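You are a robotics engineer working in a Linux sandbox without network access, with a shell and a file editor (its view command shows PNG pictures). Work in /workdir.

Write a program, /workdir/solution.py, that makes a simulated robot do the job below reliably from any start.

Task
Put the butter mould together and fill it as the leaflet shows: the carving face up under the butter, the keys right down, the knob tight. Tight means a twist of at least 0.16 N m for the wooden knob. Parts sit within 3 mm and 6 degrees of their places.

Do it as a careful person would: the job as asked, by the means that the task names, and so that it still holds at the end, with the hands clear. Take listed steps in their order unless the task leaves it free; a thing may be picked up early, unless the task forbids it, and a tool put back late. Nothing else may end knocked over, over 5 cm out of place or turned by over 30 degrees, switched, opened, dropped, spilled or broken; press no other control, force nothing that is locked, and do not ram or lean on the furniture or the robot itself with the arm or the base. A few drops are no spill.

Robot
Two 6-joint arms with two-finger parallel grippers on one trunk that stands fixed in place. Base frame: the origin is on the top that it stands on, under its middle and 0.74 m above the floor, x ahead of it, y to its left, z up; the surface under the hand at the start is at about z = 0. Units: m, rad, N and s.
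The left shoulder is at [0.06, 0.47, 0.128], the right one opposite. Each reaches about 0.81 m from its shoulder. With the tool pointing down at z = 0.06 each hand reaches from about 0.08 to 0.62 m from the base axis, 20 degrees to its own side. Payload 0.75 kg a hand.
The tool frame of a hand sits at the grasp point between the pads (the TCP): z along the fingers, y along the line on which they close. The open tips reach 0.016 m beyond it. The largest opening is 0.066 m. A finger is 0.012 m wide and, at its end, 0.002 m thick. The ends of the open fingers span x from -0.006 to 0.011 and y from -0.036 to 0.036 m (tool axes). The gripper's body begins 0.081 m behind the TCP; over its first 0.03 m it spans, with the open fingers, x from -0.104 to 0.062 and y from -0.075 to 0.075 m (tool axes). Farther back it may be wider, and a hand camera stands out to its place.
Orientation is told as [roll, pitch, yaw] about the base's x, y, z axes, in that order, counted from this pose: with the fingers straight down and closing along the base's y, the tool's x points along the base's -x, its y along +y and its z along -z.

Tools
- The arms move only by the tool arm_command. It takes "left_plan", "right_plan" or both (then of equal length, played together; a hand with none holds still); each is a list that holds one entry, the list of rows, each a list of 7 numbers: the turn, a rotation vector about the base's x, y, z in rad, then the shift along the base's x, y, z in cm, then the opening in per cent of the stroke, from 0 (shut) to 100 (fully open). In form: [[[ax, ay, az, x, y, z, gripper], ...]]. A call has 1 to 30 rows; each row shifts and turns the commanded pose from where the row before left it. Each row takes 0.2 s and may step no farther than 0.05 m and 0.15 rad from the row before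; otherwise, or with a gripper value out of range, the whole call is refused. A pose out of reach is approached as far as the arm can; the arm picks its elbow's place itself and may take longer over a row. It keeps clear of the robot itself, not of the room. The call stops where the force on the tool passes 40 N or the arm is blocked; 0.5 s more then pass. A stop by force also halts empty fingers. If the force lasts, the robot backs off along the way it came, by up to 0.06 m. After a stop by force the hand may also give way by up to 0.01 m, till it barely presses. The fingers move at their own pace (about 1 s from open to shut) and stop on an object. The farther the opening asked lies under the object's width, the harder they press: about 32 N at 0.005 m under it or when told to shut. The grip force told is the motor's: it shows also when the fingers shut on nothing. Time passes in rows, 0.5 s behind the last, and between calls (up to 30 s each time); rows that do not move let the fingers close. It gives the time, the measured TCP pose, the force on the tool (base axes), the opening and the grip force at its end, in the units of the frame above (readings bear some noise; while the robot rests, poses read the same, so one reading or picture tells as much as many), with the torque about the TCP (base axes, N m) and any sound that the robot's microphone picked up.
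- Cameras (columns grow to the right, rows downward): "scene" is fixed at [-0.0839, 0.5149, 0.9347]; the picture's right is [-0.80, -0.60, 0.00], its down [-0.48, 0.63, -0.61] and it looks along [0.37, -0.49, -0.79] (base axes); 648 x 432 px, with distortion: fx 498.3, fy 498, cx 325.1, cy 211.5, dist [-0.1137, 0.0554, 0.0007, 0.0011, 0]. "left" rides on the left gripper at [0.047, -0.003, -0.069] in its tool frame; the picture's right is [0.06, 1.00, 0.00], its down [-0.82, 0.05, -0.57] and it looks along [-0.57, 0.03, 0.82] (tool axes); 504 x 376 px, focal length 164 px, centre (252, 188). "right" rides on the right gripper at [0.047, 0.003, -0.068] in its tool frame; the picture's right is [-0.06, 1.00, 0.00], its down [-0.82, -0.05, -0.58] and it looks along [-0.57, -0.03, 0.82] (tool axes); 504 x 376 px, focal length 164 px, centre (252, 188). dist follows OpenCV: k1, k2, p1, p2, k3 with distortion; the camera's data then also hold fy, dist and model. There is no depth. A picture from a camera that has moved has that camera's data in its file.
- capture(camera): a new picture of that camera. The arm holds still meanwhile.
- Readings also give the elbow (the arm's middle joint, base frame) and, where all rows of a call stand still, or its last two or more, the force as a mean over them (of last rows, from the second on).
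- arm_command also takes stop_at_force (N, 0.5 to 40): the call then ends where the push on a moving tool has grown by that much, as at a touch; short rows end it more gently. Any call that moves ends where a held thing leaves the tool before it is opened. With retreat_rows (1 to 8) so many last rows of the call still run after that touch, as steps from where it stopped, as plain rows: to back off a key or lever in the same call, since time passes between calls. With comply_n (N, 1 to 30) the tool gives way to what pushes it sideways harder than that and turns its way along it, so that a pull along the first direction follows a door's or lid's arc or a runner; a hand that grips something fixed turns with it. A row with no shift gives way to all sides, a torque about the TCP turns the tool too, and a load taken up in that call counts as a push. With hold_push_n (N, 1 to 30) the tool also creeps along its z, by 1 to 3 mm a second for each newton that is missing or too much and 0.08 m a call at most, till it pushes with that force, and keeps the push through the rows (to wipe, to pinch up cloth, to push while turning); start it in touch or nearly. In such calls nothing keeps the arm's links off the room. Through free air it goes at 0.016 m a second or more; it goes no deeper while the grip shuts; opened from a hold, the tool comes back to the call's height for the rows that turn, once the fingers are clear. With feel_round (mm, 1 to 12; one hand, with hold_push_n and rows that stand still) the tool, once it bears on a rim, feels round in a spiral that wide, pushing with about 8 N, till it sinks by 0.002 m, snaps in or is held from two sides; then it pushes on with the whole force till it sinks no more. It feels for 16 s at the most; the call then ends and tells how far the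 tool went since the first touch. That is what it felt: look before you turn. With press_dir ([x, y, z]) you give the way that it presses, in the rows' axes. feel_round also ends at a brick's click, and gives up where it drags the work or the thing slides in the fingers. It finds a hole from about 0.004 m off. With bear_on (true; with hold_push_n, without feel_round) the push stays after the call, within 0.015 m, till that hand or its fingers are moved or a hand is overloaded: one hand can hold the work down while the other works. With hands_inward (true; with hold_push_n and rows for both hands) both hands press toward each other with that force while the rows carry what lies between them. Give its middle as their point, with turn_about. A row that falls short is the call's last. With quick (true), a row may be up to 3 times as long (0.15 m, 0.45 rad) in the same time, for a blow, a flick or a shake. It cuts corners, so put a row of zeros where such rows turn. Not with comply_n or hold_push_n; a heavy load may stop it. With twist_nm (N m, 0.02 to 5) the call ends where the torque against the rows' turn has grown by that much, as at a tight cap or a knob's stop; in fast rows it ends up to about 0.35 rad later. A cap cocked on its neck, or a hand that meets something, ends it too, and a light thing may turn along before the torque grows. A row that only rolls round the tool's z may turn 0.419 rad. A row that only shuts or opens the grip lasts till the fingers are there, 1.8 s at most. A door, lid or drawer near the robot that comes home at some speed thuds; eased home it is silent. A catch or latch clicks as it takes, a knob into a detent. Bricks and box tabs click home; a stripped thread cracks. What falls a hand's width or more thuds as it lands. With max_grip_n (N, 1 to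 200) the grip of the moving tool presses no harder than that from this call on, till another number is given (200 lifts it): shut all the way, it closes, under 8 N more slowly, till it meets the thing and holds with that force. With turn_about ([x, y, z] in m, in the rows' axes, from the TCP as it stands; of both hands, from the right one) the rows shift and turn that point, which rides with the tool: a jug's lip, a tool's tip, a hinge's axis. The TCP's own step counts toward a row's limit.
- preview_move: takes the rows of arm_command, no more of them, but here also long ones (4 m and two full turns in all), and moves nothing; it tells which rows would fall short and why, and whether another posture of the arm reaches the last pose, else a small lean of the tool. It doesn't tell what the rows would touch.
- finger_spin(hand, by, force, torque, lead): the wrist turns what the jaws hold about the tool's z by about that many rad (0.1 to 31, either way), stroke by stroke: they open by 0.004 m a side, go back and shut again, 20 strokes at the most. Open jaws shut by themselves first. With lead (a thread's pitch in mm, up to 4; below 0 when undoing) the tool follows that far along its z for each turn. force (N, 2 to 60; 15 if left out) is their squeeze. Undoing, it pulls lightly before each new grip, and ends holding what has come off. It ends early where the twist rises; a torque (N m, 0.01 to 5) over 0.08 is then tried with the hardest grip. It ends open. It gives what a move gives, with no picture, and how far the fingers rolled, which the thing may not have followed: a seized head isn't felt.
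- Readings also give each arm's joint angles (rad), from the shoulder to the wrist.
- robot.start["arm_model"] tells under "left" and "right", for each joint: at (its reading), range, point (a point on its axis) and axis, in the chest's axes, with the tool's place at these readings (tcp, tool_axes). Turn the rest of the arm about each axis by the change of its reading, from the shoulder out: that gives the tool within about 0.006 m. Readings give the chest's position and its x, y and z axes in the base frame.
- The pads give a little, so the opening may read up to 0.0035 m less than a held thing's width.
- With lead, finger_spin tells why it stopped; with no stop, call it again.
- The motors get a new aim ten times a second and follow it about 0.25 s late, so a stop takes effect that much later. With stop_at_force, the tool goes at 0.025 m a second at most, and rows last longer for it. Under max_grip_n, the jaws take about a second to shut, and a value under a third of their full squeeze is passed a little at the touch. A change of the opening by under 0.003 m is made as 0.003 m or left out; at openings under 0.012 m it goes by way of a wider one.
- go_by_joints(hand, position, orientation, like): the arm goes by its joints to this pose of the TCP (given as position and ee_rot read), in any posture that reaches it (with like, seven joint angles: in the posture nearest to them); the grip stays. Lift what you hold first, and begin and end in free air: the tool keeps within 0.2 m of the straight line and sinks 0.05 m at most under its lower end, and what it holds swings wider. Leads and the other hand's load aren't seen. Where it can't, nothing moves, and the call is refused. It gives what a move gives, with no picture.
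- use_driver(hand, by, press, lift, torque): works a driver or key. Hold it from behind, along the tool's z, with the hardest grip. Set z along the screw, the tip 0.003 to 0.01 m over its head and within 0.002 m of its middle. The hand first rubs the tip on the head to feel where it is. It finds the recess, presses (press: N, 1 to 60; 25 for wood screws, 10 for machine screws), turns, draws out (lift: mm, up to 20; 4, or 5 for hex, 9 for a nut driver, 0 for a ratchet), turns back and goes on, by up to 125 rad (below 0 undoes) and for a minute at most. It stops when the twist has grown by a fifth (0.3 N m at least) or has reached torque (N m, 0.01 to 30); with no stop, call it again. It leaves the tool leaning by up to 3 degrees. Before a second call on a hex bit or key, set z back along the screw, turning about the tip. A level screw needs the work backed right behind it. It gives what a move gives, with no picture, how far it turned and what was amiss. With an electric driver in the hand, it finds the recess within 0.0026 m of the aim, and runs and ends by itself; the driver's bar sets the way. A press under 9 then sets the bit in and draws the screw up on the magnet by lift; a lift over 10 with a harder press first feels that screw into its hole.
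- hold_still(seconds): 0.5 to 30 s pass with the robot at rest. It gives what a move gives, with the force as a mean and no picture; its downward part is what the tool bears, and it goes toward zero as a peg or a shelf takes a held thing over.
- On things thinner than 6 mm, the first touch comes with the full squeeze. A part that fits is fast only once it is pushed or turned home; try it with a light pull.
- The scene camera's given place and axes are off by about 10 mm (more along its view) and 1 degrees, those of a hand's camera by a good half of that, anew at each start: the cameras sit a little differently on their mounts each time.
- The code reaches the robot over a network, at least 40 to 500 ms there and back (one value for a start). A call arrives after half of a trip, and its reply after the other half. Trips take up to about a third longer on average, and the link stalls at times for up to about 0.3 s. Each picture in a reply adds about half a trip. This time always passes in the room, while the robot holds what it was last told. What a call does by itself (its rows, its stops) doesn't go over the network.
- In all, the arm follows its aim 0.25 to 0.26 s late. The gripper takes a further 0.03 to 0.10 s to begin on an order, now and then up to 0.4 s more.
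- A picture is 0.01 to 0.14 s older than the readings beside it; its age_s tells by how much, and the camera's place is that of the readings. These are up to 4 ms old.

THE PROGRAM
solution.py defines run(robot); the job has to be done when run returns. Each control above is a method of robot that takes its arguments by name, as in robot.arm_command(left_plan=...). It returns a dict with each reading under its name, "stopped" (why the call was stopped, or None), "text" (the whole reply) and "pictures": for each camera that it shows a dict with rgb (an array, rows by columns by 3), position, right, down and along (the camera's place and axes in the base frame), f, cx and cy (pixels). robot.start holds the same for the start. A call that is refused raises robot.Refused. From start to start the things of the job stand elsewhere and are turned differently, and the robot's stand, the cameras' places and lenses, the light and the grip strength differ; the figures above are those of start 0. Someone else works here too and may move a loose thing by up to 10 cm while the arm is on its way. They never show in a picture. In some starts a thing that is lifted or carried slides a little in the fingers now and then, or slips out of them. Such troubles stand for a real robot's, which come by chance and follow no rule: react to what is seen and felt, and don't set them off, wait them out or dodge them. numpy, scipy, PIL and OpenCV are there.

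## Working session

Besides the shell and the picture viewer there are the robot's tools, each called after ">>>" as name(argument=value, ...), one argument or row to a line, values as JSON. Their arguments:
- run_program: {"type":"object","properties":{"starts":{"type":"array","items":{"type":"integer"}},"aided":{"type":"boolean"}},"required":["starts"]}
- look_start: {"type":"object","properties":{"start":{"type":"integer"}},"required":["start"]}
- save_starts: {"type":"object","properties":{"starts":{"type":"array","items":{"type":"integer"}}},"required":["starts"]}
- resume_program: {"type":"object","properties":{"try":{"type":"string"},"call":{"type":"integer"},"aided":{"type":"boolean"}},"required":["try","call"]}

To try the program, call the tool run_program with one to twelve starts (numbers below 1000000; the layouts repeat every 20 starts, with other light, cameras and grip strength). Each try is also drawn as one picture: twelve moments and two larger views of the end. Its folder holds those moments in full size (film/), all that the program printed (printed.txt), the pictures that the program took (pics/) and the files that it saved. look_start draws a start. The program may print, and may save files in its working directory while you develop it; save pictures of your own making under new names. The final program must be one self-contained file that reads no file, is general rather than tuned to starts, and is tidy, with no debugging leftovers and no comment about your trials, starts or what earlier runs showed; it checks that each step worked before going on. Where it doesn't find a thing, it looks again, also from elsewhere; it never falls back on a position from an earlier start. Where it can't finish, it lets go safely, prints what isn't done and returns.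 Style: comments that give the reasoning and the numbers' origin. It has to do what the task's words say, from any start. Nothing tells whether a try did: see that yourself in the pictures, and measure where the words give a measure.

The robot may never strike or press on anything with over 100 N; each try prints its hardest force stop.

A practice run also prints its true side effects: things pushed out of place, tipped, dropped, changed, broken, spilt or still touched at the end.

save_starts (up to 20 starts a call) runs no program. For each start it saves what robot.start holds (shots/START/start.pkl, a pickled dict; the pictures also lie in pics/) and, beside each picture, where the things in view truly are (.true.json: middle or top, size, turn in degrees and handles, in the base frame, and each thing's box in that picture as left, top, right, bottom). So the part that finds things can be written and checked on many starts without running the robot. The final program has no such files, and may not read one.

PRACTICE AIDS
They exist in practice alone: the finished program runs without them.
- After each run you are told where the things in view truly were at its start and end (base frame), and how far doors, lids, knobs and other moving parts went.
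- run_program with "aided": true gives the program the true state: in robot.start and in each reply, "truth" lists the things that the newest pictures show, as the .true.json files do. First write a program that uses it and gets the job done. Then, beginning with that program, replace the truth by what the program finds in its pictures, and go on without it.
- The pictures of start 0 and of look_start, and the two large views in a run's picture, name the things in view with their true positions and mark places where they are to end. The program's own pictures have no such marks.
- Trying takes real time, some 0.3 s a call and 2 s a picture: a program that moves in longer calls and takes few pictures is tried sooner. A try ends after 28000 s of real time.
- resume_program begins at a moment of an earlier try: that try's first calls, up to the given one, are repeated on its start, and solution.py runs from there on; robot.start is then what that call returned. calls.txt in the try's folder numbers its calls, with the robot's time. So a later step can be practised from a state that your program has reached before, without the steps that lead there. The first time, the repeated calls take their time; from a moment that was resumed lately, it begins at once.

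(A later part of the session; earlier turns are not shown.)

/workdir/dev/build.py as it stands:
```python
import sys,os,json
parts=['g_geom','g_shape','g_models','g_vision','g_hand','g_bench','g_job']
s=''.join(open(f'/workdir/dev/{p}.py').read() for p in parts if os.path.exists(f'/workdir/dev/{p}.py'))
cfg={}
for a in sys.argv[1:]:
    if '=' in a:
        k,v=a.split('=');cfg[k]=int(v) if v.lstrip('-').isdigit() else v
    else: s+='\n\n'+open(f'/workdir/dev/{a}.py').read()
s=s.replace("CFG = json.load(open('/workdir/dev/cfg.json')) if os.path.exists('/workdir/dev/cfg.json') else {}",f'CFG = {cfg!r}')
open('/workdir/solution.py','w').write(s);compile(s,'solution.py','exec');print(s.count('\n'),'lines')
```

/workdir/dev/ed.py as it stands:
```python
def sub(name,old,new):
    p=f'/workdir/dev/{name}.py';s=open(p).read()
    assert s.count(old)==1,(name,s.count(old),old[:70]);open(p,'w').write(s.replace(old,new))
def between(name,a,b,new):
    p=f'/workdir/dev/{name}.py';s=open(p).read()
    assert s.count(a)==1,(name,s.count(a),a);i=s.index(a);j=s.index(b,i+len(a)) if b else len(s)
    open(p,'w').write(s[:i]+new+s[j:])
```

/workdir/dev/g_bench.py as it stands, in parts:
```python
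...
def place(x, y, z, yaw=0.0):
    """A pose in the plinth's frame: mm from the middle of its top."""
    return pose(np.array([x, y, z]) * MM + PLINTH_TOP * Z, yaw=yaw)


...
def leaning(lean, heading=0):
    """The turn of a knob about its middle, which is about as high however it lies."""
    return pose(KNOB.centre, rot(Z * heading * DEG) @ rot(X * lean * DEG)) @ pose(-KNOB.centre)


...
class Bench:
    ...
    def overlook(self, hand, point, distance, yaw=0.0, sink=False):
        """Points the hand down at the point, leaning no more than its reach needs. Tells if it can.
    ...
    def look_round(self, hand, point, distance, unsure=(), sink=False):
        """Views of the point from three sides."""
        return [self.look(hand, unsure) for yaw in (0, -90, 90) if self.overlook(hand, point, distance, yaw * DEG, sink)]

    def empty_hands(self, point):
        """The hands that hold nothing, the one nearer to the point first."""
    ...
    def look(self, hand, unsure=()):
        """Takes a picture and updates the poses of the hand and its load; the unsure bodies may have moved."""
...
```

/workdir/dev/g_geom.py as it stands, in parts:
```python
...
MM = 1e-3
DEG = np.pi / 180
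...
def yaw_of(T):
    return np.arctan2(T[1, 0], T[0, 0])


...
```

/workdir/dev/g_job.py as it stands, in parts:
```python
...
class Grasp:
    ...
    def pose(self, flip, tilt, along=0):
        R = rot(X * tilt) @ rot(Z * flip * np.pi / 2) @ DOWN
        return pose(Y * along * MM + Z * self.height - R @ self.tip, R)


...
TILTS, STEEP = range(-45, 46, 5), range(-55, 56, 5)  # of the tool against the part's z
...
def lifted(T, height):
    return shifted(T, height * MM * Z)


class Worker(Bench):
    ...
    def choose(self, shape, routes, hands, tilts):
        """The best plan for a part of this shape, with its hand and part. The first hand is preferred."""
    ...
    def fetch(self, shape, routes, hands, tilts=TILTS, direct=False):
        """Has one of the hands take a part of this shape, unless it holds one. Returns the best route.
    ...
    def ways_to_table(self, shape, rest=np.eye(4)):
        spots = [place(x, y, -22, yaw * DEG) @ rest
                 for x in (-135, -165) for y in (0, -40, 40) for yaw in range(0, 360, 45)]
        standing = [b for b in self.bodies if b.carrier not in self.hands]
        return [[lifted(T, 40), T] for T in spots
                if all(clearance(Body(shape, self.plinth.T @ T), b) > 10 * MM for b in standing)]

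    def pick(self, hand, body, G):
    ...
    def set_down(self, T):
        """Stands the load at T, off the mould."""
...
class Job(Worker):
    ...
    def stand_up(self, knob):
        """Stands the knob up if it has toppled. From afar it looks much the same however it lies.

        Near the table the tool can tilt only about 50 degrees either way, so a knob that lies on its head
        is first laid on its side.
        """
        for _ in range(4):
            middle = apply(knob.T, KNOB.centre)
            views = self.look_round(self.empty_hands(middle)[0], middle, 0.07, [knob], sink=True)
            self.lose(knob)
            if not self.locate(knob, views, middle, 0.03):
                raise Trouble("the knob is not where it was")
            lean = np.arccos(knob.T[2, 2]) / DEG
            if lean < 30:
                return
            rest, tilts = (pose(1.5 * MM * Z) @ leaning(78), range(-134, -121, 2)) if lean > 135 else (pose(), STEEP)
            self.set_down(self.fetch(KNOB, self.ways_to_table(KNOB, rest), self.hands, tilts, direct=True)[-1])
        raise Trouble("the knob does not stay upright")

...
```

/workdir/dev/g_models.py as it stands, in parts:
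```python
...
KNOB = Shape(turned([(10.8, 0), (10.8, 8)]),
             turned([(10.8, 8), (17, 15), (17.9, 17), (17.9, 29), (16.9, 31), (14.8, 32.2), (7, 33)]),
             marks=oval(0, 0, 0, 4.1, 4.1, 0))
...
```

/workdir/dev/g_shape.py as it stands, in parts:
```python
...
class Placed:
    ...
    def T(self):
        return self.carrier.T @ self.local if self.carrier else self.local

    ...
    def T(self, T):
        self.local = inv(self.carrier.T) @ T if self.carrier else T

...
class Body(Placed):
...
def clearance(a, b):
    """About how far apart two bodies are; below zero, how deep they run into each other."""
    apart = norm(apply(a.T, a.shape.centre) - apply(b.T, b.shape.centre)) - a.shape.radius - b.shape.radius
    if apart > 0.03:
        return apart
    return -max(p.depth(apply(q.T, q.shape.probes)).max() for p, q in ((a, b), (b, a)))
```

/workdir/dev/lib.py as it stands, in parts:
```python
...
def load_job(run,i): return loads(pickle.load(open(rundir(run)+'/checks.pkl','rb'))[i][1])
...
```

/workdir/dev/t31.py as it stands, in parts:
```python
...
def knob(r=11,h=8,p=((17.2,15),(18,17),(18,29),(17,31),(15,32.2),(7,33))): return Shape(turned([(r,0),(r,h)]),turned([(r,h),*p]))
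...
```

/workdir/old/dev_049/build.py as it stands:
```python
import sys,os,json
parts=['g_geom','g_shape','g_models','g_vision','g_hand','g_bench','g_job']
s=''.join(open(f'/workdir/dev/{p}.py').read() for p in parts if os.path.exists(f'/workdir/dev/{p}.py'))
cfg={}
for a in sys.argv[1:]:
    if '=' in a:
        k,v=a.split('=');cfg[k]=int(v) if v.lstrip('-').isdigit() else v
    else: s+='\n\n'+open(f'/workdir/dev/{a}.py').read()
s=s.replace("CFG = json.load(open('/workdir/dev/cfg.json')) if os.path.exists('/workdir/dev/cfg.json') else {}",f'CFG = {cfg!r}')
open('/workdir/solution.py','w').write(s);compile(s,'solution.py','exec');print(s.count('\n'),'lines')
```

```bash
cd /workdir; nproc; cat > dev/kf2.py <<'E'
exec(open('/workdir/dev/lib.py').read())
import time,sys
run=sys.argv[1];i=int(sys.argv[2])
j=load_job(run,i);knob=next(b for b in j.bodies if b.shape is KNOB)
print(run,j.plinth.T[:3,3],yaw_of(j.plinth.T)/DEG)
for p in [(-135,0,-22),(-165,0,-22)]:
    out=[]
    for heading in range(0,360,45):
      knob.T=j.plinth.T@place(*p)@leaning(67,heading);t=time.time()
      ways=j.ways_to_table(KNOB,pose());c,turn,G,hand,b=j.choose(KNOB,ways,j.hands,STEEP)
      out.append(f"{heading}: {c:.1f} {hand and hand.side[0]} {G is not None and round(np.arccos(-G[2,2])/DEG)}")
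    print(p,out)
E
export OMP_NUM_THREADS=1 OPENBLAS_NUM_THREADS=1
for r in 110 111 113 114 115; do tail -1 runs/049_start$r/printed.txt | cut -c1-260; done
for r in 110 111 114 115; do python3 dev/kf2.py 049_start$r 12 > /tmp/kf_$r.txt 2>&1 & done; wait; cat /tmp/kf_11?.txt
```

```text
2
0:survey@0 1:end@43 2:end@75 3:carved@107 4:side@135 5:side@193 6:key@251 7:key@293 8:key@335 9:key@376 10:butter@418 11:presser@454 12:knob@486 13:end@694 t 1372 cpu 120
0:survey@0 1:end@43 2:end@76 3:carved@108 ! 4:search@116 5:review@123 6:carved@125 7:side@153 8:side@219 9:key@277 10:key@343 11:key@385 12:key@425 13:butter@467 14:presser@514 15:knob@548 16:end@727 t 1302 cpu 126
0:survey@0 1:end@43 2:end@84 3:carved@116 4:side@145 5:side@203 6:key@287 7:key@329 8:key@370 9:key@411 10:butter@453 11:presser@489 ! 12:search@495 13:review@502 14:presser@504 15:knob@537 16:end@713 t 1324 cpu 126
0:survey@0 1:end@43 2:end@76 3:carved@108 4:side@137 5:side@196 6:key@252 7:key@294 8:key@336 9:key@377 10:butter@419 11:presser@465 12:knob@499 13:end@658 t 1190 cpu 111
0:survey@0 1:end@43 2:end@76 ! 3:search@88 4:review@95 5:end@97 6:carved@137 7:side@171 8:side@230 9:key@304 10:key@346 11:key@388 12:key@429 13:butter@471 14:presser@507 15:knob@541 16:end@711 t 1301 cpu 121
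049_start110 [ 0.34  0.02 -0.  ] -3.679534694519838
(-135, 0, -22) ['0: 4.6 l 50', '45: inf None False', '90: inf None False', '135: 4.1 l 55', '180: 3.4 l 40', '225: 0.2 l 15', '270: 3.7 l 45', '315: 6.5 l 50']
(-165, 0, -22) ['0: 2.8 l 50', '45: 3.8 l 50', '90: 3.8 l 50', '135: 3.2 l 35', '180: 0.4 l 20', '225: 0.2 l 15', '270: 5.1 l 50', '315: inf None False']
049_start111 [ 0.34  0.07 -0.  ] 0.930387918967387
(-135, 0, -22) ['0: 3.4 l 55', '45: 3.9 l 55', '90: inf None False', '135: inf None False', '180: 3.7 l 45', '225: 0.2 l 15', '270: 3.4 l 40', '315: 3.1 l 45']
(-165, 0, -22) ['0: 1.4 l 35', '45: 3.1 l 45', '90: 3.8 l 50', '135: 3.2 l 35', '180: 1.3 l 15', '225: 0.2 l 15', '270: 3.7 l 45', '315: 3.6 l 40']
049_start114 [ 0.34 -0.09  0.  ] -1.5379129556065474
(-135, 0, -22) ['0: 3.7 r 45', '45: inf None False', '90: inf None False', '135: 5.4 l 55', '180: 4.3 l 45', '225: 3.0 l 30', '270: 6.4 l 45', '315: 0.2 r 15']
(-165, 0, -22) ['0: 0.4 r 20', '45: 3.2 r 35', '90: 3.8 r 50', '135: 3.2 l 35', '180: 0.4 l 20', '225: 3.8 l 40', '270: 3.6 r 40', '315: 0.2 r 15']
049_start115 [ 0.34  0.06 -0.  ] -1.754471983151905
(-135, 0, -22) ['0: 3.4 l 55', '45: 3.8 l 55', '90: inf None False', '135: 4.1 l 55', '180: 2.8 l 15', '225: 0.2 l 15', '270: 3.2 l 35', '315: 4.5 l 50']
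(-165, 0, -22) ['0: 1.8 l 40', '45: 3.6 l 50', '90: 3.8 l 50', '135: 3.2 l 35', '180: 0.4 l 20', '225: 0.2 l 15', '270: 3.7 l 45', '315: 4.4 l 55']
```

```bash
cd /workdir; grep -n "T\[0, 2\]\|as it lies" dev/g_job.py; python3 - <<'E'
exec(open('/workdir/dev/ed.py').read())
sub('g_job','''        return [[lifted(T, 40), T] for T in spots
                if all(clearance(Body(shape, self.plinth.T @ T), b) > 10 * MM for b in standing)]
''','''        # What lies with its top toward the plinth cannot be taken again: the mould is in the hand's way.
        return [[lifted(T, 40), T] for T in spots
                if T[0, 2] < 0.1 and all(clearance(Body(shape, self.plinth.T @ T), b) > 10 * MM for b in standing)]
''')
sub('g_job','''        is first laid on its side.
        """
        for _ in range(4):
''','''        is first laid on its side. Where there is no room for a tilted hand, it is first moved as it lies.
        """
        for _ in range(5):
''')
sub('g_job','''            self.set_down(self.fetch(KNOB, self.ways_to_table(KNOB, rest), self.hands, tilts, direct=True)[-1])
''','''            if self.choose(KNOB, self.ways_to_table(KNOB, rest), self.hands, tilts)[0] == np.inf:
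                rest, tilts = leaning(lean), [-lean - 20, -lean]
            self.set_down(self.fetch(KNOB, self.ways_to_table(KNOB, rest), self.hands, tilts, direct=True)[-1])
''')
sub('g_bench','''        return [self.look(hand, unsure) for yaw in (0, -90, 90) if self.overlook(hand, point, distance, yaw * DEG, sink)]
''','''        return [self.look(hand, unsure) for yaw in (0, -90, 90)
                if self.overlook(hand, point, distance, yaw * DEG, sink)]
''')
E
cat > dev/kf.py <<'E'
exec(open('/workdir/dev/lib.py').read())
import time,sys
j=load_job('049_start112',15);knob=next(b for b in j.bodies if b.shape is KNOB)
P=[(-181,95,-22),(-135,0,-22),(137,-275,-12),(109,16,-22),(-110,-20,-22),(55,0,0)]
for p in P[int(sys.argv[1])::2]:
  for lean,rest,tilts in ((180,pose(1.5*MM*Z)@leaning(78),range(-134,-121,2)),(67,pose(),STEEP)):
    out=[]
    for heading in ([0] if lean==180 else (0,90,180,270)):
      knob.T=j.plinth.T@place(*p)@leaning(lean,heading);t=time.time()
      c,turn,G,hand,b=j.choose(KNOB,j.ways_to_table(KNOB,rest),j.hands,tilts);tag=''
      if c==np.inf: c,turn,G,hand,b=j.choose(KNOB,j.ways_to_table(KNOB,leaning(lean)),j.hands,[-lean-20,-lean]);tag='*'
      out.append(f"{tag}{c:.1f} {hand and hand.side[0]} {G is not None and round(np.arccos(-G[2,2])/DEG)} {time.time()-t:.0f}s")
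    print(p,lean,out)
E
export OMP_NUM_THREADS=1 OPENBLAS_NUM_THREADS=1
python3 dev/kf.py 0 > /tmp/a0.txt 2>&1 & python3 dev/kf.py 1 > /tmp/a1.txt 2>&1; wait; cat /tmp/a0.txt /tmp/a1.txt
python3 dev/build.py x_dev resume=049_start112 first=15 troubles=4
```

```text
(-181, 95, -22) 180 ['23.6 l 134 8s']
(-181, 95, -22) 67 ['0.4 l 20 2s', '2.2 l 45 12s', '0.4 l 15 4s', '3.8 l 45 12s']
(137, -275, -12) 180 ['23.8 r 134 6s']
(137, -275, -12) 67 ['0.2 r 15 7s', '2.2 r 45 8s', '0.7 r 25 9s', '0.2 r 15 7s']
(-110, -20, -22) 180 ['*37.4 l 180 9s']
(-110, -20, -22) 67 ['4.2 l 50 5s', '*5.9 l 67 17s', '3.5 l 40 14s', '2.2 l 45 7s']
(-135, 0, -22) 180 ['*36.0 l 180 9s']
(-135, 0, -22) 67 ['4.5 l 50 4s', '*5.0 l 67 17s', '4.0 l 35 12s', '3.8 l 45 8s']
(109, 16, -22) 180 ['*42.0 l 180 8s']
(109, 16, -22) 67 ['3.0 r 30 15s', '7.4 l 50 7s', '4.7 l 45 13s', '*10.0 l 67 30s']
(55, 0, 0) 180 ['*inf None False 7s']
(55, 0, 0) 67 ['*inf None False 18s', '3.8 l 45 6s', '*inf None False 17s', '*inf None False 31s']
2172 lines
```

```bash
cd /workdir; cat > dev/kf2.py <<'E'
exec(open('/workdir/dev/lib.py').read())
import time,sys
for run in sys.argv[1:]:
  j=load_job(run,12);knob=next(b for b in j.bodies if b.shape is KNOB)
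  print(run,j.plinth.T[:3,3],yaw_of(j.plinth.T)/DEG)
  rest,tilts=pose(1.5*MM*Z)@leaning(78),range(-134,-121,2)
  for p in [(-135,0,-22),(-135,40,-22),(-135,-40,-22),(-165,0,-22),(-165,40,-22),(-165,-40,-22)]:
    out=[]
    for own in (1,0):
      knob.T=j.plinth.T@place(*(p if own else (300,300,0)))@leaning(180)
      ways=j.ways_to_table(KNOB,rest);knob.T=j.plinth.T@place(*p)@leaning(180)
      c,turn,G,hand,b=j.choose(KNOB,ways,j.hands,tilts)
      out.append(f"{c:.1f} {hand and hand.side[0]} {G is not None and round(np.arccos(-G[2,2])/DEG)}")
    print(p,out)
E
export OMP_NUM_THREADS=1 OPENBLAS_NUM_THREADS=1
python3 dev/kf2.py 049_start110 049_start111 > /tmp/a0.txt 2>&1 & python3 dev/kf2.py 049_start114 049_start112 > /tmp/a1.txt 2>&1; wait; cat /tmp/a0.txt /tmp/a1.txt
```

```text
049_start110 [ 0.34  0.02 -0.  ] -3.679534694519838
(-135, 0, -22) ['24.0 l 134', '23.9 l 134']
(-135, 40, -22) ['23.9 r 134', '23.9 r 134']
(-135, -40, -22) ['24.0 l 134', '23.9 l 134']
(-165, 0, -22) ['inf None False', '23.9 l 134']
(-165, 40, -22) ['23.9 l 134', '23.9 l 134']
(-165, -40, -22) ['23.9 r 134', '23.9 r 134']
049_start111 [ 0.34  0.07 -0.  ] 0.930387918967387
(-135, 0, -22) ['24.1 l 134', '22.0 l 128']
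(-135, 40, -22) ['24.3 l 134', '22.0 l 128']
(-135, -40, -22) ['22.0 l 128', '22.0 l 128']
(-165, 0, -22) ['inf None False', '22.0 l 128']
(-165, 40, -22) ['24.3 l 134', '22.0 l 128']
(-165, -40, -22) ['22.0 l 128', '22.0 l 128']
049_start114 [ 0.34 -0.09  0.  ] -1.5379129556065474
(-135, 0, -22) ['23.6 l 134', '23.6 l 134']
(-135, 40, -22) ['24.6 r 134', '23.5 l 134']
(-135, -40, -22) ['24.3 r 134', '24.0 r 134']
(-165, 0, -22) ['inf None False', '24.0 r 134']
(-165, 40, -22) ['24.0 r 134', '23.6 l 134']
(-165, -40, -22) ['24.3 r 134', '24.0 r 134']
049_start112 [0.33 0.02 0.  ] 0.1641687387965535
(-135, 0, -22) ['inf None False', '23.9 r 134']
(-135, 40, -22) ['23.9 r 134', '23.6 l 134']
(-135, -40, -22) ['23.9 r 134', '23.9 r 134']
(-165, 0, -22) ['inf None False', '23.6 l 134']
(-165, 40, -22) ['23.9 l 134', '23.6 l 134']
(-165, -40, -22) ['23.9 r 134', '23.9 r 134']
```

>>> resume_program(
  try="049_start112",
  call=590,
  aided=true,
)

```text
start 112: the program ran to its end; ended at 1380 s after 125 calls; force stops 0; side effects: none; picture: runs/050_start112/film.png
truly, at the start (base frame, m): mould plinth middle [0.335, 0.015, 0.011], turned -90.0 degrees; end board middle [0.302, 0.25, 0.045], turned -90.0 degrees; side board middle [0.262, 0.38, 0.041], turned -90.0 degrees; end board middle [0.302, 0.18, 0.045], turned -90.0 degrees; side board middle [0.347, 0.38, 0.041], turned -90.0 degrees; walnut key middle [0.251, -0.155, 0.046], turned -90.0 degrees; walnut key middle [0.25, -0.215, 0.046], turned -90.0 degrees; walnut key middle [0.25, -0.275, 0.046], turned -90.0 degrees; walnut key middle [0.25, -0.335, 0.046], turned -90.0 degrees; carved block middle [0.468, 0.261, 0.016], turned 127.0 degrees; butter block middle [0.404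, -0.15, 0.029], turned 176.0 degrees; presser plate middle [0.346, -0.379, 0.032], turned -77.0 degrees; wooden knob middle [0.438, -0.272, 0.027], turned -167.0 degrees; butter board middle [0.362, -0.28, 0.016], turned -90.0 degrees; mould board middle [0.362, 0.31, 0.011], turned -90.0 degrees; butter mould leaflet middle [0.635, 0.015, 0.133], turned -90.0 degrees
truly, at the end (base frame, m): mould plinth middle [0.333, 0.015, 0.011], turned -91.0 degrees; end board middle [0.332, -0.044, 0.049], turned -91.0 degrees; side board middle [0.298, 0.015, 0.053], turned -91.0 degrees; end board middle [0.334, 0.074, 0.049], turned -91.0 degrees; side board middle [0.367, 0.014, 0.053], turned -91.0 degrees; walnut key middle [0.283, 0.074, 0.066], turned 89.0 degrees; walnut key middle [0.382, -0.045, 0.066], turned -91.0 degrees; presser plate middle [0.334, 0.015, 0.094], turned -91.0 degrees; wooden knob middle [0.202, 0.058, 0.017], turned 4.0 degrees; butter board middle [0.362, -0.28, 0.016], turned -90.0 degrees; mould board middle [0.362, 0.31, 0.011], turned -90.0 degrees; butter mould leaflet middle [0.635, 0.015, 0.133], turned -90.0 degrees
Trouble: the knob is not where it was.
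Trouble: the knob is not where it was.
Trouble: the knob is not where it was.
Trouble: the knob is not where it was.
Trouble: the knob is not where it was.
15:knob@590 ! 16:search@635 17:review@642 18:knob@644 ! 19:search@655 20:review@662 21:knob@664 ! 22:search@675 23:review@682 24:knob@684 ! 25:search@695 26:review@702 27:knob@704 ! 28:search@715 t 1380 cpu 50
```

```bash
cd /workdir; grep -v " off \|left \[" runs/050_start112/log.txt | cut -c1-200 | head -90
```

```text
[590 0s] ===== 15 knob
[598 1042s] locate knob True 0.79 at [-181.08   94.51   12.71] [-179.53   -0.31    0.04] 3
[598 1042s] plan left knob 21.56 2.0943951023931953 z [ 0.   -0.83  0.56] x [-0.    0.56  0.83]
[598 1042s] plan right knob inf None None
[598 1042s] plan left knob 21.56 2.0943951023931953 z [ 0.   -0.83  0.56] x [-0.    0.56  0.83]
[598 1042s] plan right knob inf None None
      knob 0.72 at [-180.03   94.67   11.68] [-155.49  -90.13   -0.33]
      knob 0.78 at [-179.46   94.19   11.47] [-155.5   -90.17   -0.32]
[606 1076s] grip 0 -> 34.1 32.8
[608 1078s]    true wooden [0.152, 0.111, 0.05] -134.0 180;
      load 0.73 at [-181.4    91.79   45.13] [-155.15  -90.35    0.19] tips [-0.14  3.59 26.6 ] [  -0.06 -158.85  -83.84]
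[611 1088s]    true wooden [0.2, 0.058, 0.196] 9.0 61;
      load 0.78 at [-133.04   54.26  165.19] [60.41 -7.11  6.44] tips [-0.14  3.55 26.68] [  -0.05 -158.85  -83.83]
      mould 0.76 at [0. 0. 0.]
      now [-132.89   54.46  164.98] [60.4  -7.1   6.46]
      en [ 0.04 -0.08  0.01  0.54  0.14 -0.04]
      en [ 0.04 -0.05  0.   -0.3   0.23  0.2 ]
      pr [ 0.08 -0.12  0.11 -0.07  0.    0.26]
[612 1095s] bring miss [ 0.41 -1.15  0.93] now [-135.41   57.29   19.64] [78.24  0.09  0.11] trim [0. 0. 0.]
[613 1095s]    true wooden [0.196, 0.058, 0.047] 2.0 78;
      load 0.78 at [-137.55   57.11   20.33] [78.27  0.24 -0.04] tips [-0.13  3.57 26.69] [  -0.05 -158.85  -83.83]
      mould 0.79 at [-0.17  0.24  0.23]
      now [-137.01   57.64   20.37] [78.2   0.18 -0.28]
      en [ 0.23  0.09  0.02 -0.32  0.39  0.33]
      en [ 0.14  0.06  0.02 -0.23  0.55 -0.24]
      pr [ 0. -0.  0. -0.  0. -0.]
[614 1098s] bring miss [-0.18 -0.88  0.17] now [-134.82   57.02    0.4 ] [78.35  0.19  0.02] trim [0. 0. 0.]
[615 1098s]    true wooden [0.198, 0.057, 0.026] 2.0 79;
      load 0.77 at [-135.34   57.02    0.02] [78.47  0.12 -0.07] tips [-0.12  3.58 26.7 ] [  -0.04 -158.84  -83.83]
      mould 0.83 at [-0.32  0.39  0.26]
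      now [-135.33   57.25    0.31] [78.48  0.22 -0.21]
      en [-0.  0.  0.  0. -0. -0.]
      en [ 0.19  0.12  0.03 -0.    0.58 -0.48]
      pr [-0.  0.  0. -0.  0.  0.]
[616 1100s] bring miss [-0.71 -0.38  0.25] now [-134.29   56.52   -3.68] [78.37  0.24 -0.04] trim [0. 0. 0.]
[617 1101s] bring miss [-0.58 -0.31 -0.21] now [-134.42   56.45   -7.22] [78.19  0.26  0.09] trim [0. 0. 0.]
[618 1102s] bring miss [-0.97  0.75 -1.26] now [-134.03   55.39   -9.17] [77.83  0.18 -0.01] trim [0. 0. 0.]
[619 1102s]    true wooden [0.199, 0.056, 0.017] 3.0 78;
      load 0.74 at [-134.48   55.3    -9.4 ] [77.86  0.1   0.3 ] tips [-0.11  3.59 26.7 ] [  -0.04 -158.84  -83.83]
[620 1104s] relax l [ 0.49 -1.02  1.16]
[621 1106s] grip 52 -> 52.1 0.1
[623 1108s]    true wooden [0.202, 0.058, 0.017] 4.0 67;
      knob 0.61 at [-132.17   58.74   -8.77] [77.51  0.95  1.66]
[632 1137s] locate knob False 0.47 at [-132.17   58.74   -8.77] [77.51  0.95  1.66] 3
[632 1137s] TROUBLE the knob is not where it was
[633 1140s] grip 76 -> 66.0 0.1
[635 1143s] ===== 16 search
[642 1165s] locate knob True 0.51 at [-144.44   30.98  -15.58] [-61.45  34.61 -51.23] 3
[642 1165s] ===== 17 review
      mould 0.84 at [0.16 0.34 0.  ]
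      si [-0.69 -0.6   0.04  0.56 -0.03  0.03]
      si [ 0.16 -0.09 -0.01 -0.1   0.93 -0.06]
      ke [ 0.12 -0.02  0.02  0.06  0.21  0.05]
      ke [-0.38 -0.18  0.01  0.31 -0.13 -0.3 ]
      ke [ 0.23  0.01  0.03  0.42  0.38 -0.11]
      ke [-0.44 -0.11  0.07  0.66 -0.18  0.01]
      en [-0.31 -0.04 -0.02  0.63  0.42 -0.06]
      en [-0.2   0.01 -0.05 -0.02  0.27  0.13]
      ca [ 0.  0.  0.  0. -0. -0.]
      bu [-0.56 -0.77  0.    0.01 -0.01 -0.73]
      pr [ 0.47  0.33 -0.67 -0.44  0.94  0.06]
[644 1172s] ===== 18 knob
[652 1197s] locate knob False 0.46 at [-145.06   30.38  -15.58] [-61.51  34.46 -51.  ] 3
[652 1197s] TROUBLE the knob is not where it was
[653 1200s] grip 76 -> 66.0 0.1
[655 1203s] ===== 19 search
[662 1225s] locate knob True 0.57 at [-137.32   55.7   -12.95] [66.61  9.99 14.66] 3
[662 1225s] ===== 20 review
      mould 0.85 at [0.14 0.34 0.03]
      si [-0.71 -0.63  0.02  0.39 -0.07 -0.05]
      si [ 0.09 -0.11 -0.   -0.09  0.97 -0.09]
      ke [ 0.16 -0.07  0.02  0.1   0.18 -0.11]
      ke [-0.41 -0.22  0.01  0.3  -0.13 -0.35]
      ke [ 0.19 -0.04  0.03  0.49  0.31 -0.15]
      ke [-0.5  -0.14  0.05  0.59 -0.21 -0.01]
      en [-0.29 -0.06  0.01  0.66  0.31 -0.11]
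      en [-0.4  -0.11 -0.09 -0.34  0.29  0.29]
      ca [ 0.  0.  0.  0. -0. -0.]
      bu [-0. -0.  0. -0. -0.  0.]
      pr [ 0.44  0.23 -0.73 -0.26  0.94  0.06]
[664 1232s] ===== 21 knob
[672 1256s] locate knob False 0.46 at [-137.27   55.78  -12.95] [66.61  9.97 14.63] 3
[672 1256s] TROUBLE the knob is not where it was
[673 1260s] grip 76 -> 66.0 0.0
[675 1262s] ===== 22 search
[682 1284s] locate knob True 0.51 at [-138.47   54.29  -11.77] [66.33 11.49 17.4 ] 3
[682 1284s] ===== 23 review
      mould 0.84 at [0.15 0.29 0.02]
      si [-0.71 -0.64  0.08  0.31 -0.14 -0.13]
      si [ 0.06 -0.09 -0.01 -0.12  0.94 -0.06]
```

```bash
cd /workdir; cat dev/g_vision.py; cat dev/kc.py; cat dev/ms.py; grep -n "look#" runs/050_start112/log.txt | cut -c1-60 | sed -n 1,24p
```

```text
# ---------------------------------------------------------------- fitting shapes to pictures

class View(Placed):
    """A hand camera's picture; T is the camera's pose (right, down, along), which fits refine."""

    def __init__(self, picture):
        self.f, self.centre = picture["f"], np.array([picture["cx"], picture["cy"]]) - 0.5
        axes = np.array([picture["right"], picture["down"], picture["along"]]).T
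        self.T = self.told = pose(picture["position"], Rotation.from_matrix(axes).as_matrix())
        self.load(np.asarray(picture["rgb"]))

    def load(self, rgb):
        self.rgb, self.size = rgb, np.array(rgb.shape[1::-1])
        self.blind = np.zeros(rgb.shape[:2], bool)  # where the fingers are
        # Wood on wood differs more in hue than in brightness, so the hue counts extra.
        mix = np.array([[1 / 3, 1 / 3, 1 / 3], [0.9, -0.9, 0], [0.45, 0.45, -0.9]], np.float32)
        colour = cv2.GaussianBlur(rgb.astype(np.float32) @ mix.T, (0, 0), 0.7)
        self.gx = cv2.Scharr(colour, cv2.CV_32F, 1, 0) / 32
        self.gy = cv2.Scharr(colour, cv2.CV_32F, 0, 1) / 32

    def project(self, points):
        local = (points - self.T[:3, 3]) @ self.T[:3, :3]
        depth = np.maximum(local[..., 2:], 1e-4)
        return self.f * local[..., :2] / depth + self.centre, local[..., 2]

    def rays(self, uv):
        return np.c_[(uv - self.centre) / self.f, np.ones(len(uv))] @ self.T[:3, :3].T

    def shows(self, uv, depth):
        inside = (uv > 3) & (uv < self.size - 4)
        inside = inside[..., 0] & inside[..., 1] & (depth > 0.015)
        pixel = np.where(inside[..., None], uv + 0.5, 0).astype(int)
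        return inside & ~self.blind[pixel[..., 1], pixel[..., 0]]

    def covered(self, bodies):
        """Which pixels look at one of these bodies, which are close to the camera."""
        v, u = np.mgrid[1:self.size[1]:3, 1:self.size[0]:3]
        eye, rays = self.T[:3, 3], self.rays(np.c_[u.ravel(), v.ravel()])
        hidden = np.any([body.hides(eye, eye + 0.3 * rays) for body in bodies], axis=0)
        hidden = cv2.resize(hidden.reshape(u.shape).astype(np.float32), tuple(self.size)) > 0.3
        return cv2.dilate(hidden.astype(np.uint8), np.ones((3, 3))) > 0

    def contrast(self, uv):
        """A function that tells, for the normals (nx, ny) of edges at these pixels, how clearly they show.

        That is the colour's slope across the edge, less a part of its slope along it.
        """
        where = uv.astype(np.float32)
        gx, gy = (cv2.remap(g, where, None, cv2.INTER_LINEAR) for g in (self.gx, self.gy))
        xx, xy, yy = (np.einsum("...c,...c", a, b) for a, b in ((gx, gx), (gx, gy), (gy, gy)))
        return lambda nx, ny: np.sqrt(np.maximum((xx - yy) * (nx * nx - ny * ny) + 4 * xy * nx * ny, 0)
                                      / (nx * nx + ny * ny + 1e-12))


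class Edges:
    """The edge points of a body that a view shows, about `spacing` pixels apart."""

    def __init__(self, view, body, others=(), spacing=2.5):
        self.view, self.body = view, body
        s, T, eye = body.shape, body.T, view.T[:3, 3]
        to_eye = apply(inv(T), eye) - s.points
        front1, front2 = (s.n1 * to_eye).sum(1) > 0, (s.n2 * to_eye).sum(1) > 0
        index = np.flatnonzero((front1 != front2) | (front1 & s.crease))
        uv, depth = view.project(apply(T, s.points[index]))
        step = view.project(apply(T, s.points[index] + s.steps[index]))[0] - uv
        shown = view.shows(uv, depth)
        length = np.cumsum(np.linalg.norm(step, axis=1) * shown)
        keep = np.flatnonzero(shown & (np.diff(np.floor(length / spacing), prepend=0) > 0))
        for other in (body, *others):
            if len(keep):
                keep = keep[~other.hides(eye, apply(T, s.points[index[keep]]))]
        self.index, self.uv = index[keep], uv[keep]
        self.local = s.points[self.index]
        self.normal = unit(step[keep] @ np.array([[0.0, 1], [-1, 0]]))
        self.outline = (front1 != front2)[self.index]

    def __len__(self):
        return len(self.index)

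    def search(self, reach):
        """Notes up to four places across each edge point where the picture has an edge."""
        offsets = np.arange(-reach - 1, reach + 1.1, 0.5)
        uv = self.uv[:, None] + offsets[:, None] * self.normal[:, None]
        c = self.view.contrast(uv)(self.normal[:, :1], self.normal[:, 1:])
        before, peak, after = c[:, :-2], c[:, 1:-1], c[:, 2:]
        is_peak = (peak > before) & (peak >= after) & self.view.shows(uv[:, 1:-1], np.ones(peak.shape))
        place = offsets[1:-1] + 0.25 * (after - before) / np.maximum(2 * peak - before - after, 1e-6)
        # Grain and noise give slopes of 1 to 2 grey levels a pixel, true edges 4 and more.
        weight = is_peak * peak ** 2 / (peak ** 2 + 4.0 ** 2) * (1 + peak / 20)
        best = np.argsort(-weight, axis=1)[:, :4]
        self.found, self.weight = (np.take_along_axis(a, best, 1) for a in (place, weight))

    def misses(self, sigma):
        """For each point: how far (px) the picture's edge lies off, and how surely it is that edge."""
        world = apply(self.body.T, self.local)
        uv, depth = self.view.project(world)
        off = self.found - ((uv - self.uv) * self.normal).sum(1)[:, None]
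        share = self.weight * np.exp(-0.5 * (off / sigma) ** 2)
        total = share.sum(1) + 1e-9
        # How the point moves along its normal as it is shifted in the base frame.
        lean = -((uv - self.view.centre) * self.normal).sum(1)
        slope = np.c_[self.view.f * self.normal, lean] / depth[:, None] @ self.view.T[:3, :3].T
        return (share * off).sum(1) / total, total / (total + 0.2), slope, world


def evidence(views, bodies, hiding=()):
    """The bodies' edge points in view, and for each how surely the picture has an edge within about a pixel."""
    points, sure = [np.zeros((0, 3))], [np.zeros(0)]
    for view in views:
        for body in bodies:
            edges = Edges(view, body, [o for o in (*bodies, *hiding) if o is not body])
            if len(edges):
                edges.search(2)
                points.append(apply(body.T, edges.local))
                sure.append(edges.misses(0.8)[1])
    return np.vstack(points), np.concatenate(sure)


def matches(views, bodies, hiding=()):
    return evidence(views, bodies, hiding)[1]


def support(views, bodies, hiding=(), few=10):
    """The share of edge points that match. A few prove nothing, so as many misses are added."""
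    sure = matches(views, bodies, hiding)
    return float(sure.sum() / (len(sure) + few))


def fit(views, bodies, free, reach=6, hiding=(), guess=None):
    """Moves the free views and bodies till the bodies' edges lie on those of the pictures.

    free maps each to the covariance of its present pose. reach is how far off (px) the edges may
    lie. guess may map some to another pose to set out from. Returns the new covariances.
    """
    slot = {item: slice(6 * i, 6 * i + 6) for i, item in enumerate(free)}
    start = {item: copy.copy(item) for item in free}
    prior = block_diag(*map(np.linalg.inv, free.values()))
    for item, T in (guess or {}).items():
        item.T = T
    for reach in np.geomspace(max(reach, 2), 2, int(np.log2(max(reach, 2)) + 0.5)):
        seen = [Edges(v, b, [o for o in (*bodies, *hiding) if o is not b], max(2.5, reach / 2))
                for v in views for b in bodies if v in free or b in free or b.carrier in free]
        seen = [e for e in seen if len(e)]
        for e in seen:
            e.search(reach)
        for sigma in np.geomspace(reach / 2, max(0.5, reach / 5), 4).repeat(2):
            H = prior.copy()
            g = prior @ np.concatenate([gap(start[item].T, item.T) for item in free])
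            for e in seen:
                off, sure, slope, world = e.misses(sigma)
                J = np.zeros((len(e), len(prior)))
                for item, sign in ((e.body, 1), (e.body.carrier, 1), (e.view, -1)):
                    if item in slot:
                        J[:, slot[item]] = sign * np.c_[slope, np.cross(world - item.T[:3, 3], slope)]
                # Neighbouring points share their errors, so each counts as twice as noisy.
                weighted = J.T * (sure / (2 * sigma) ** 2)
                H += weighted @ J
                g += weighted @ off
            step = np.linalg.solve(H, g)
            for item in free:
                item.T = nudged(item.T, step[slot[item]])
    covariance = np.linalg.inv(H)
    return {item: covariance[slot[item], slot[item]] for item in free}


def best_fit(item, doubt, views, bodies, reach, hiding=(), guesses=(), judge=support):
    """Fits one view or body from its present pose and from each guess. Returns its score and covariance."""
    start, tries = item.T, []
    for T in (start, *guesses):
        item.T = start
        after = fit(views, bodies, {item: doubt}, reach, hiding, {item: T})[item]
        tries.append((judge(views, bodies, hiding), item.T, after))
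    score, item.T, after = max(tries, key=first)
    return score, after


def scatter(T, doubt, count):
    """Poses round T that are as widely spread as this covariance says."""
    return [nudged(T, step) for step in np.random.default_rng(0).multivariate_normal(np.zeros(6), doubt, count)]


def likely_poses(shape, views, centre, radius, rest, yaws, count, known=()):
    """The best poses of a shape within radius of centre, by how its level rims match edges.

    They differ from the pose rest by a level shift and a yaw. The pictures are laid onto the level of
    each rim, where only things of that height line up in all. The places of known bodies are left out.
    """
    cell, turns = 2 * MM, 12
    points, steps = apply(rest, shape.points), shape.steps @ rest[:3, :3].T
    is_rim = (np.abs(shape.n1 @ rest[2, :3]) > 0.6) != (np.abs(shape.n2 @ rest[2, :3]) > 0.6)
    is_mark = (shape.n1 == shape.n2).all(1)
    rim = np.flatnonzero((is_rim | is_mark) & (np.abs(steps[:, 2]) < 1e-6))
    rim = rim[::max(1, len(rim) // 150)]
    margin = int(np.linalg.norm(points[:, :2], axis=1).max() / cell) + 2
    inner = int(radius / cell)
    axis = np.arange(-inner - margin, inner + margin + 1) * cell
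    evidence = {}
    for level in np.unique(points[rim, 2].round(4)):
        ground = np.dstack(np.broadcast_arrays(centre[0] + axis[:, None], centre[1] + axis, level))
        total, weight = np.full((turns, *ground.shape[:2]), 0.1, np.float32), 1.0
        for view in views:
            uv, depth = view.project(ground)
            shown = cv2.erode(view.shows(uv, depth).astype(np.uint8), np.ones((5, 5)))
            along_x, along_y = ((view.project(ground + d * MM)[0] - uv).astype(np.float32) for d in (X, Y))
            weight, contrast = weight + shown, view.contrast(uv)
            for k, angle in enumerate(np.arange(turns) * np.pi / turns):
                way = float(np.cos(angle)) * along_x + float(np.sin(angle)) * along_y
                c = contrast(way[..., 1], -way[..., 0])
                total[k] += cv2.dilate(c ** 2 / (c ** 2 + 6.0 ** 2), np.ones((3, 3))) * shown
        # Clutter has edges of all directions, so those that stand out from the others count most.
        evidence[level] = ((total - 0.5 * total.mean(0)) / weight).astype(np.float32)
    scores = np.zeros((len(yaws), 2 * inner + 1, 2 * inner + 1), np.float32)
    for score, yaw in zip(scores, yaws):
        for point, step in zip(apply(pose(yaw=yaw), points[rim]), steps[rim]):
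            k = round((np.arctan2(step[1], step[0]) + yaw) * turns / np.pi) % turns
            i, j = margin + np.round(point[:2] / cell).astype(int)
            score += evidence[point[2].round(4)][k, i:i + len(score), j:j + len(score)]
    places = ground[margin:-margin, margin:-margin] * [1, 1, 0]
    for body in known:
        depth = body.depth(places.reshape(-1, 3) + Z * (points[:, 2].min() + 16 * MM))
        scores[:, depth.reshape(scores.shape[1:]) > -5 * MM] = -np.inf
    poses = []
    for _ in range(count):
        k, i, j = np.unravel_index(scores.argmax(), scores.shape)
        poses.append(pose(places[i, j], yaw=yaws[k]) @ rest)
        scores[:, max(i - 5, 0):i + 6, max(j - 5, 0):j + 6] = -np.inf
    return poses
exec(open('/workdir/dev/lib.py').read())
import glob
def hyp(V,tag):
    B=V[-1].bodies;t=[x for x in V[-1].e['truth'] or [] if x['name']=='wooden knob']
    if not t: return
    t=t[0];c=np.array(t['centre']);others=[b for b in B if b.shape is not KNOB]
    base=pose(c-KNOB.centre+[.002,-.002,0]);S=[]
    for T in [np.eye(4),*TOPPLED]:
        b=Body(KNOB,base@T);fit(V,[b],{b:LYING},5,others);S.append(support(V,[b],others))
    print(f"{tag} n{len(V)} tilt {t['tilt']:.0f} d{norm(V[0].T[:3,3]-c)*1000:.0f}: up {S[0]:.2f} head {S[1]:.2f} side {max(S[2:]):.2f}")
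for r,sets in (('049_start112',[[151],[151,152],[158,159],[161,162,163],[165],[165,166]]),('049_start106',[[144],[152,153,154],[156,157]])):
    V=load_views(r)
    for s in sets: hyp([V[i] for i in s],f'{r[-3:]} {s}')
for r in ('036_start28','037_start25'):
    V=load_views(r)
    for i,v in enumerate(V):
        t=[x for x in v.e['truth'] or [] if x['name']=='wooden knob']
        if t and t[0]['tilt']>30 and v.e['load'] is None and i+2<len(V) and 'search' in v.e['label'] and 'search' not in V[i-1].e['label']: hyp(V[i:i+3],f'{r} {i}');hyp(V[i+4:i+5],f'{r} {i+4}')
exec(open('/workdir/dev/holdset.py').read())
# ms.py scale crop|- [both|raw] run:idx,idx run:idx ...
sc=float(sys.argv[1]);crop=tuple(map(int,sys.argv[2].split(','))) if ',' in sys.argv[2] else None;ims=[];lab=[]
for a in sys.argv[3:]:
    if ':' not in a: continue
    r,idx=a.split(':');E=loads(open(rundir(r)+'/views.pkl','rb').read())
    for i in map(int,idx.split(',')):
        v=mkview(E[i]);finger_blind(v)
        if 'both' in sys.argv: ims.append(overlay(v,[],sc,crop));lab.append('')
        ims.append(overlay(v,[] if 'raw' in sys.argv else v.bodies,sc,crop));lab.append(f"{r} {i} {v.e['label']}")
c=max(1,min(len(ims),int(2000//ims[0].shape[1])));c-=c%2 if 'both' in sys.argv and c>1 else 0
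grid(ims,cols=c,labels=lab)
3:[592 1022s] look#0 0.77 left [-0.77 -0.9   0.3  -2.5  -1.6
5:[595 1030s] look#1 0.80 left [-0.66 -0.26  0.84 -0.9   4.5
7:[598 1042s] look#2 0.81 left [-0.44 -0.32  0.07  0.33 -1.5
14:[602 1070s] look#3 0.81 left [-0.89 -1.11  0.42 -3.69  3.
17:[604 1072s] look#4 0.80 left [-0.82 -0.51 -0.   -2.25  3.
23:[608 1078s] look#5 0.79 left [-0.57 -0.37 -0.08 -0.53  2.
27:[611 1088s] look#6 0.83 left [ 0.05  0.45 -0.67  3.01  2.
36:[613 1095s] look#7 0.73 left [-0.84  0.45 -0.26  2.21  5.
45:[615 1098s] look#8 0.78 left [-0.65  0.39 -0.42  1.68  5.
56:[619 1102s] look#9 0.76 left [-0.61  0.47 -0.32  1.79  5.
62:[623 1108s] look#10 0.75 left [-0.06  0.44 -0.09 -0.78  4
65:[626 1117s] look#11 0.78 left [ 0.62  0.1   0.44 -3.76  3
67:[629 1125s] look#12 0.79 left [ 0.52  0.39  0.06 -4.72  3
69:[632 1137s] look#13 0.80 left [ 0.33 -0.21  0.62 -0.28  1
76:[637 1149s] look#14 0.81 left [ 0.68 -0.09  0.09  0.72  3
78:[639 1154s] look#15 0.84 left [ 0.74  0.56 -0.51 -2.62  3
80:[642 1165s] look#16 0.80 left [-0.09 -0.06 -0.62  1.87 -2
84:[644 1172s] look#17 0.78 left [ 0.15  0.61 -0.32 -1.28  2
99:[646 1177s] look#18 0.78 left [-0.61 -0.71  0.34 -1.34  2
101:[649 1185s] look#19 0.78 left [-0.12 -0.25  0.28 -1.46  
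103:[652 1197s] look#20 0.78 left [ 0.37 -0.31 -0.02  2.62  
110:[657 1209s] look#21 0.80 left [ 0.07  0.07  0.75  0.39 -
112:[659 1215s] look#22 0.77 left [ 0.36  0.17  0.28 -0.44 -
114:[662 1225s] look#23 0.81 left [ 0.06 -0.23 -0.14  0.53 -
```

```bash
cd /workdir; export OMP_NUM_THREADS=1 OPENBLAS_NUM_THREADS=1; cat dev/lib.py | head -60; python3 dev/ms.py 2.2 152,110,352,290 both 050_start112:11,12,13,15
```

```text
import pickle,sys,os
for _f in ('g_geom','g_shape','g_models','g_vision','g_hand','g_bench','g_job'):
  if os.path.exists(f'/workdir/dev/{_f}.py'):
    exec(compile(open(f'/workdir/dev/{_f}.py').read(),_f,'exec'))
from PIL import Image,ImageDraw
np.set_printoptions(linewidth=200,suppress=True,precision=2)
def truth_bodies(things):
    out=[]
    M={'mould plinth':PLINTH,'end board':END_BOARD,'side board':SIDE_BOARD,'walnut key':KEY,'carved block':BLOCK,'butter block':BUTTER,'presser plate':PRESSER,'wooden knob':KNOB,'mould board':MOULD_TRAY,'butter board':BUTTER_TRAY}
    for t in things:
        if t['name'] in M:
            c=t['centre'];out.append(Body(M[t['name']],pose([c[0],c[1],t['foot_top_z'][0]],yaw=(t['yaw']+90)*DEG),t['name']))
    return out
def start_truth(s):
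    import json
    return json.load(open(f'/workdir/shots/{s%20}/pics/000_scene.true.json'))['things']
def overlay(view,bodies,scale=2,crop=None,gamma=0.8,sp=2.5,blind=False):
    a=(255*(view.rgb/255.)**gamma).astype(np.uint8)
    if blind: a=np.where(view.blind[...,None],a//2+np.array([60,0,0],np.uint8),a)
    x0,y0,x1,y1=crop or (0,0,*view.size)
    im=Image.fromarray(a).crop((x0,y0,x1,y1)).resize((int((x1-x0)*scale),int((y1-y0)*scale)),Image.BICUBIC);d=ImageDraw.Draw(im)
    for b in bodies:
        e=Edges(view,b,[o for o in bodies if o is not b],sp)
        for (u,v) in (e.uv+0.5-[x0,y0])*scale: d.rectangle([u-0.5,v-0.5,u+0.5,v+0.5],fill=(0,255,255))
    return np.array(im)
def grid(ims,out='/workdir/pics/a.png',cols=2,labels=None):
    H=max(i.shape[0] for i in ims);W=max(i.shape[1] for i in ims)
    im=Image.new('RGB',(W*cols,H*((len(ims)+cols-1)//cols)))
    for i,a in enumerate(ims):
        p=Image.fromarray(a)
        if labels is not None: ImageDraw.Draw(p).text((4,4),str(labels[i]),fill=(255,255,0))
        im.paste(p,((i%cols)*W,(i//cols)*H))
    im.save(out)
def dark_mask(v):
    g=cv2.GaussianBlur(v.rgb,(0,0),1.5).astype(int)
    m=((g.max(2)<75)&(g[...,0]-g[...,2]<12))|(g.max(2)<35)
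    m=cv2.morphologyEx(m.astype(np.uint8),cv2.MORPH_OPEN,np.ones((7,7)))
    n,l=cv2.connectedComponents(m);keep=set(l[:,0])|set(l[:,-1])|set(l[-1]);keep.discard(0)
    return cv2.dilate(np.isin(l,list(keep)).astype(np.uint8),np.ones((7,7)))>0
def load_cams(runs=('007_start1','007_start15','007_start18')):
    out=[]
    for r in runs:
        P=pickle.load(open(f'/workdir/runs/{r}/cams.pkl','rb'));B=truth_bodies(start_truth(P['s']));V=[]
        for e in P['views']:
            v=View(e['pic']);v.T=e['T'];v.blind=dark_mask(v);v.hand=e['hand'];v.sharp=not(P['s']==18 and e['hand']=='left');V.append(v)
        out.append((B,V))
    return out
def ortho(items,o,a,b,ra,rb,px=6,top=6,lift=1.5,tick=10):
    """items: (view, body, all bodies); plane o+u*a+v*b in the body's frame (mm); seen from the side of a x b"""
    o,a,b=(np.array(t,float) for t in(o,a,b));n=np.cross(a,b)
    U,W=np.meshgrid(np.arange(ra[0],ra[1],1/px)+.5/px,np.arange(rb[1],rb[0],-1/px)-.5/px)
    L=(o+U[...,None]*a+W[...,None]*b)*MM;c=[]
    for v,body,B in items:
        cen=apply(body.T,L.mean((0,1)));d=v.T[:3,3]-cen;cs=unit(d)@body.T[:3,:3]@n
        uv,dep=v.project(apply(body.T,L[::20,::20].reshape(-1,3)))
        if cs>0.25 and v.sharp and v.shows(uv,dep).mean()>0.6: c.append((cs**0.8/norm(d),v,body,B))
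    c.sort(key=lambda t:-t[0]);acc=0;wt=1e-9
    for s,v,body,B in c[:top]:
        P=apply(body.T,L);uv,dep=v.project(P);im=cv2.remap(v.rgb.astype(np.float32),uv.astype(np.float32),None,cv2.INTER_CUBIC)
        w=v.shows(uv,dep).astype(np.float32);Ps=apply(body.T,L[::4,::4]+n*lift*MM);hid=np.zeros(Ps.shape[:2],bool)
```

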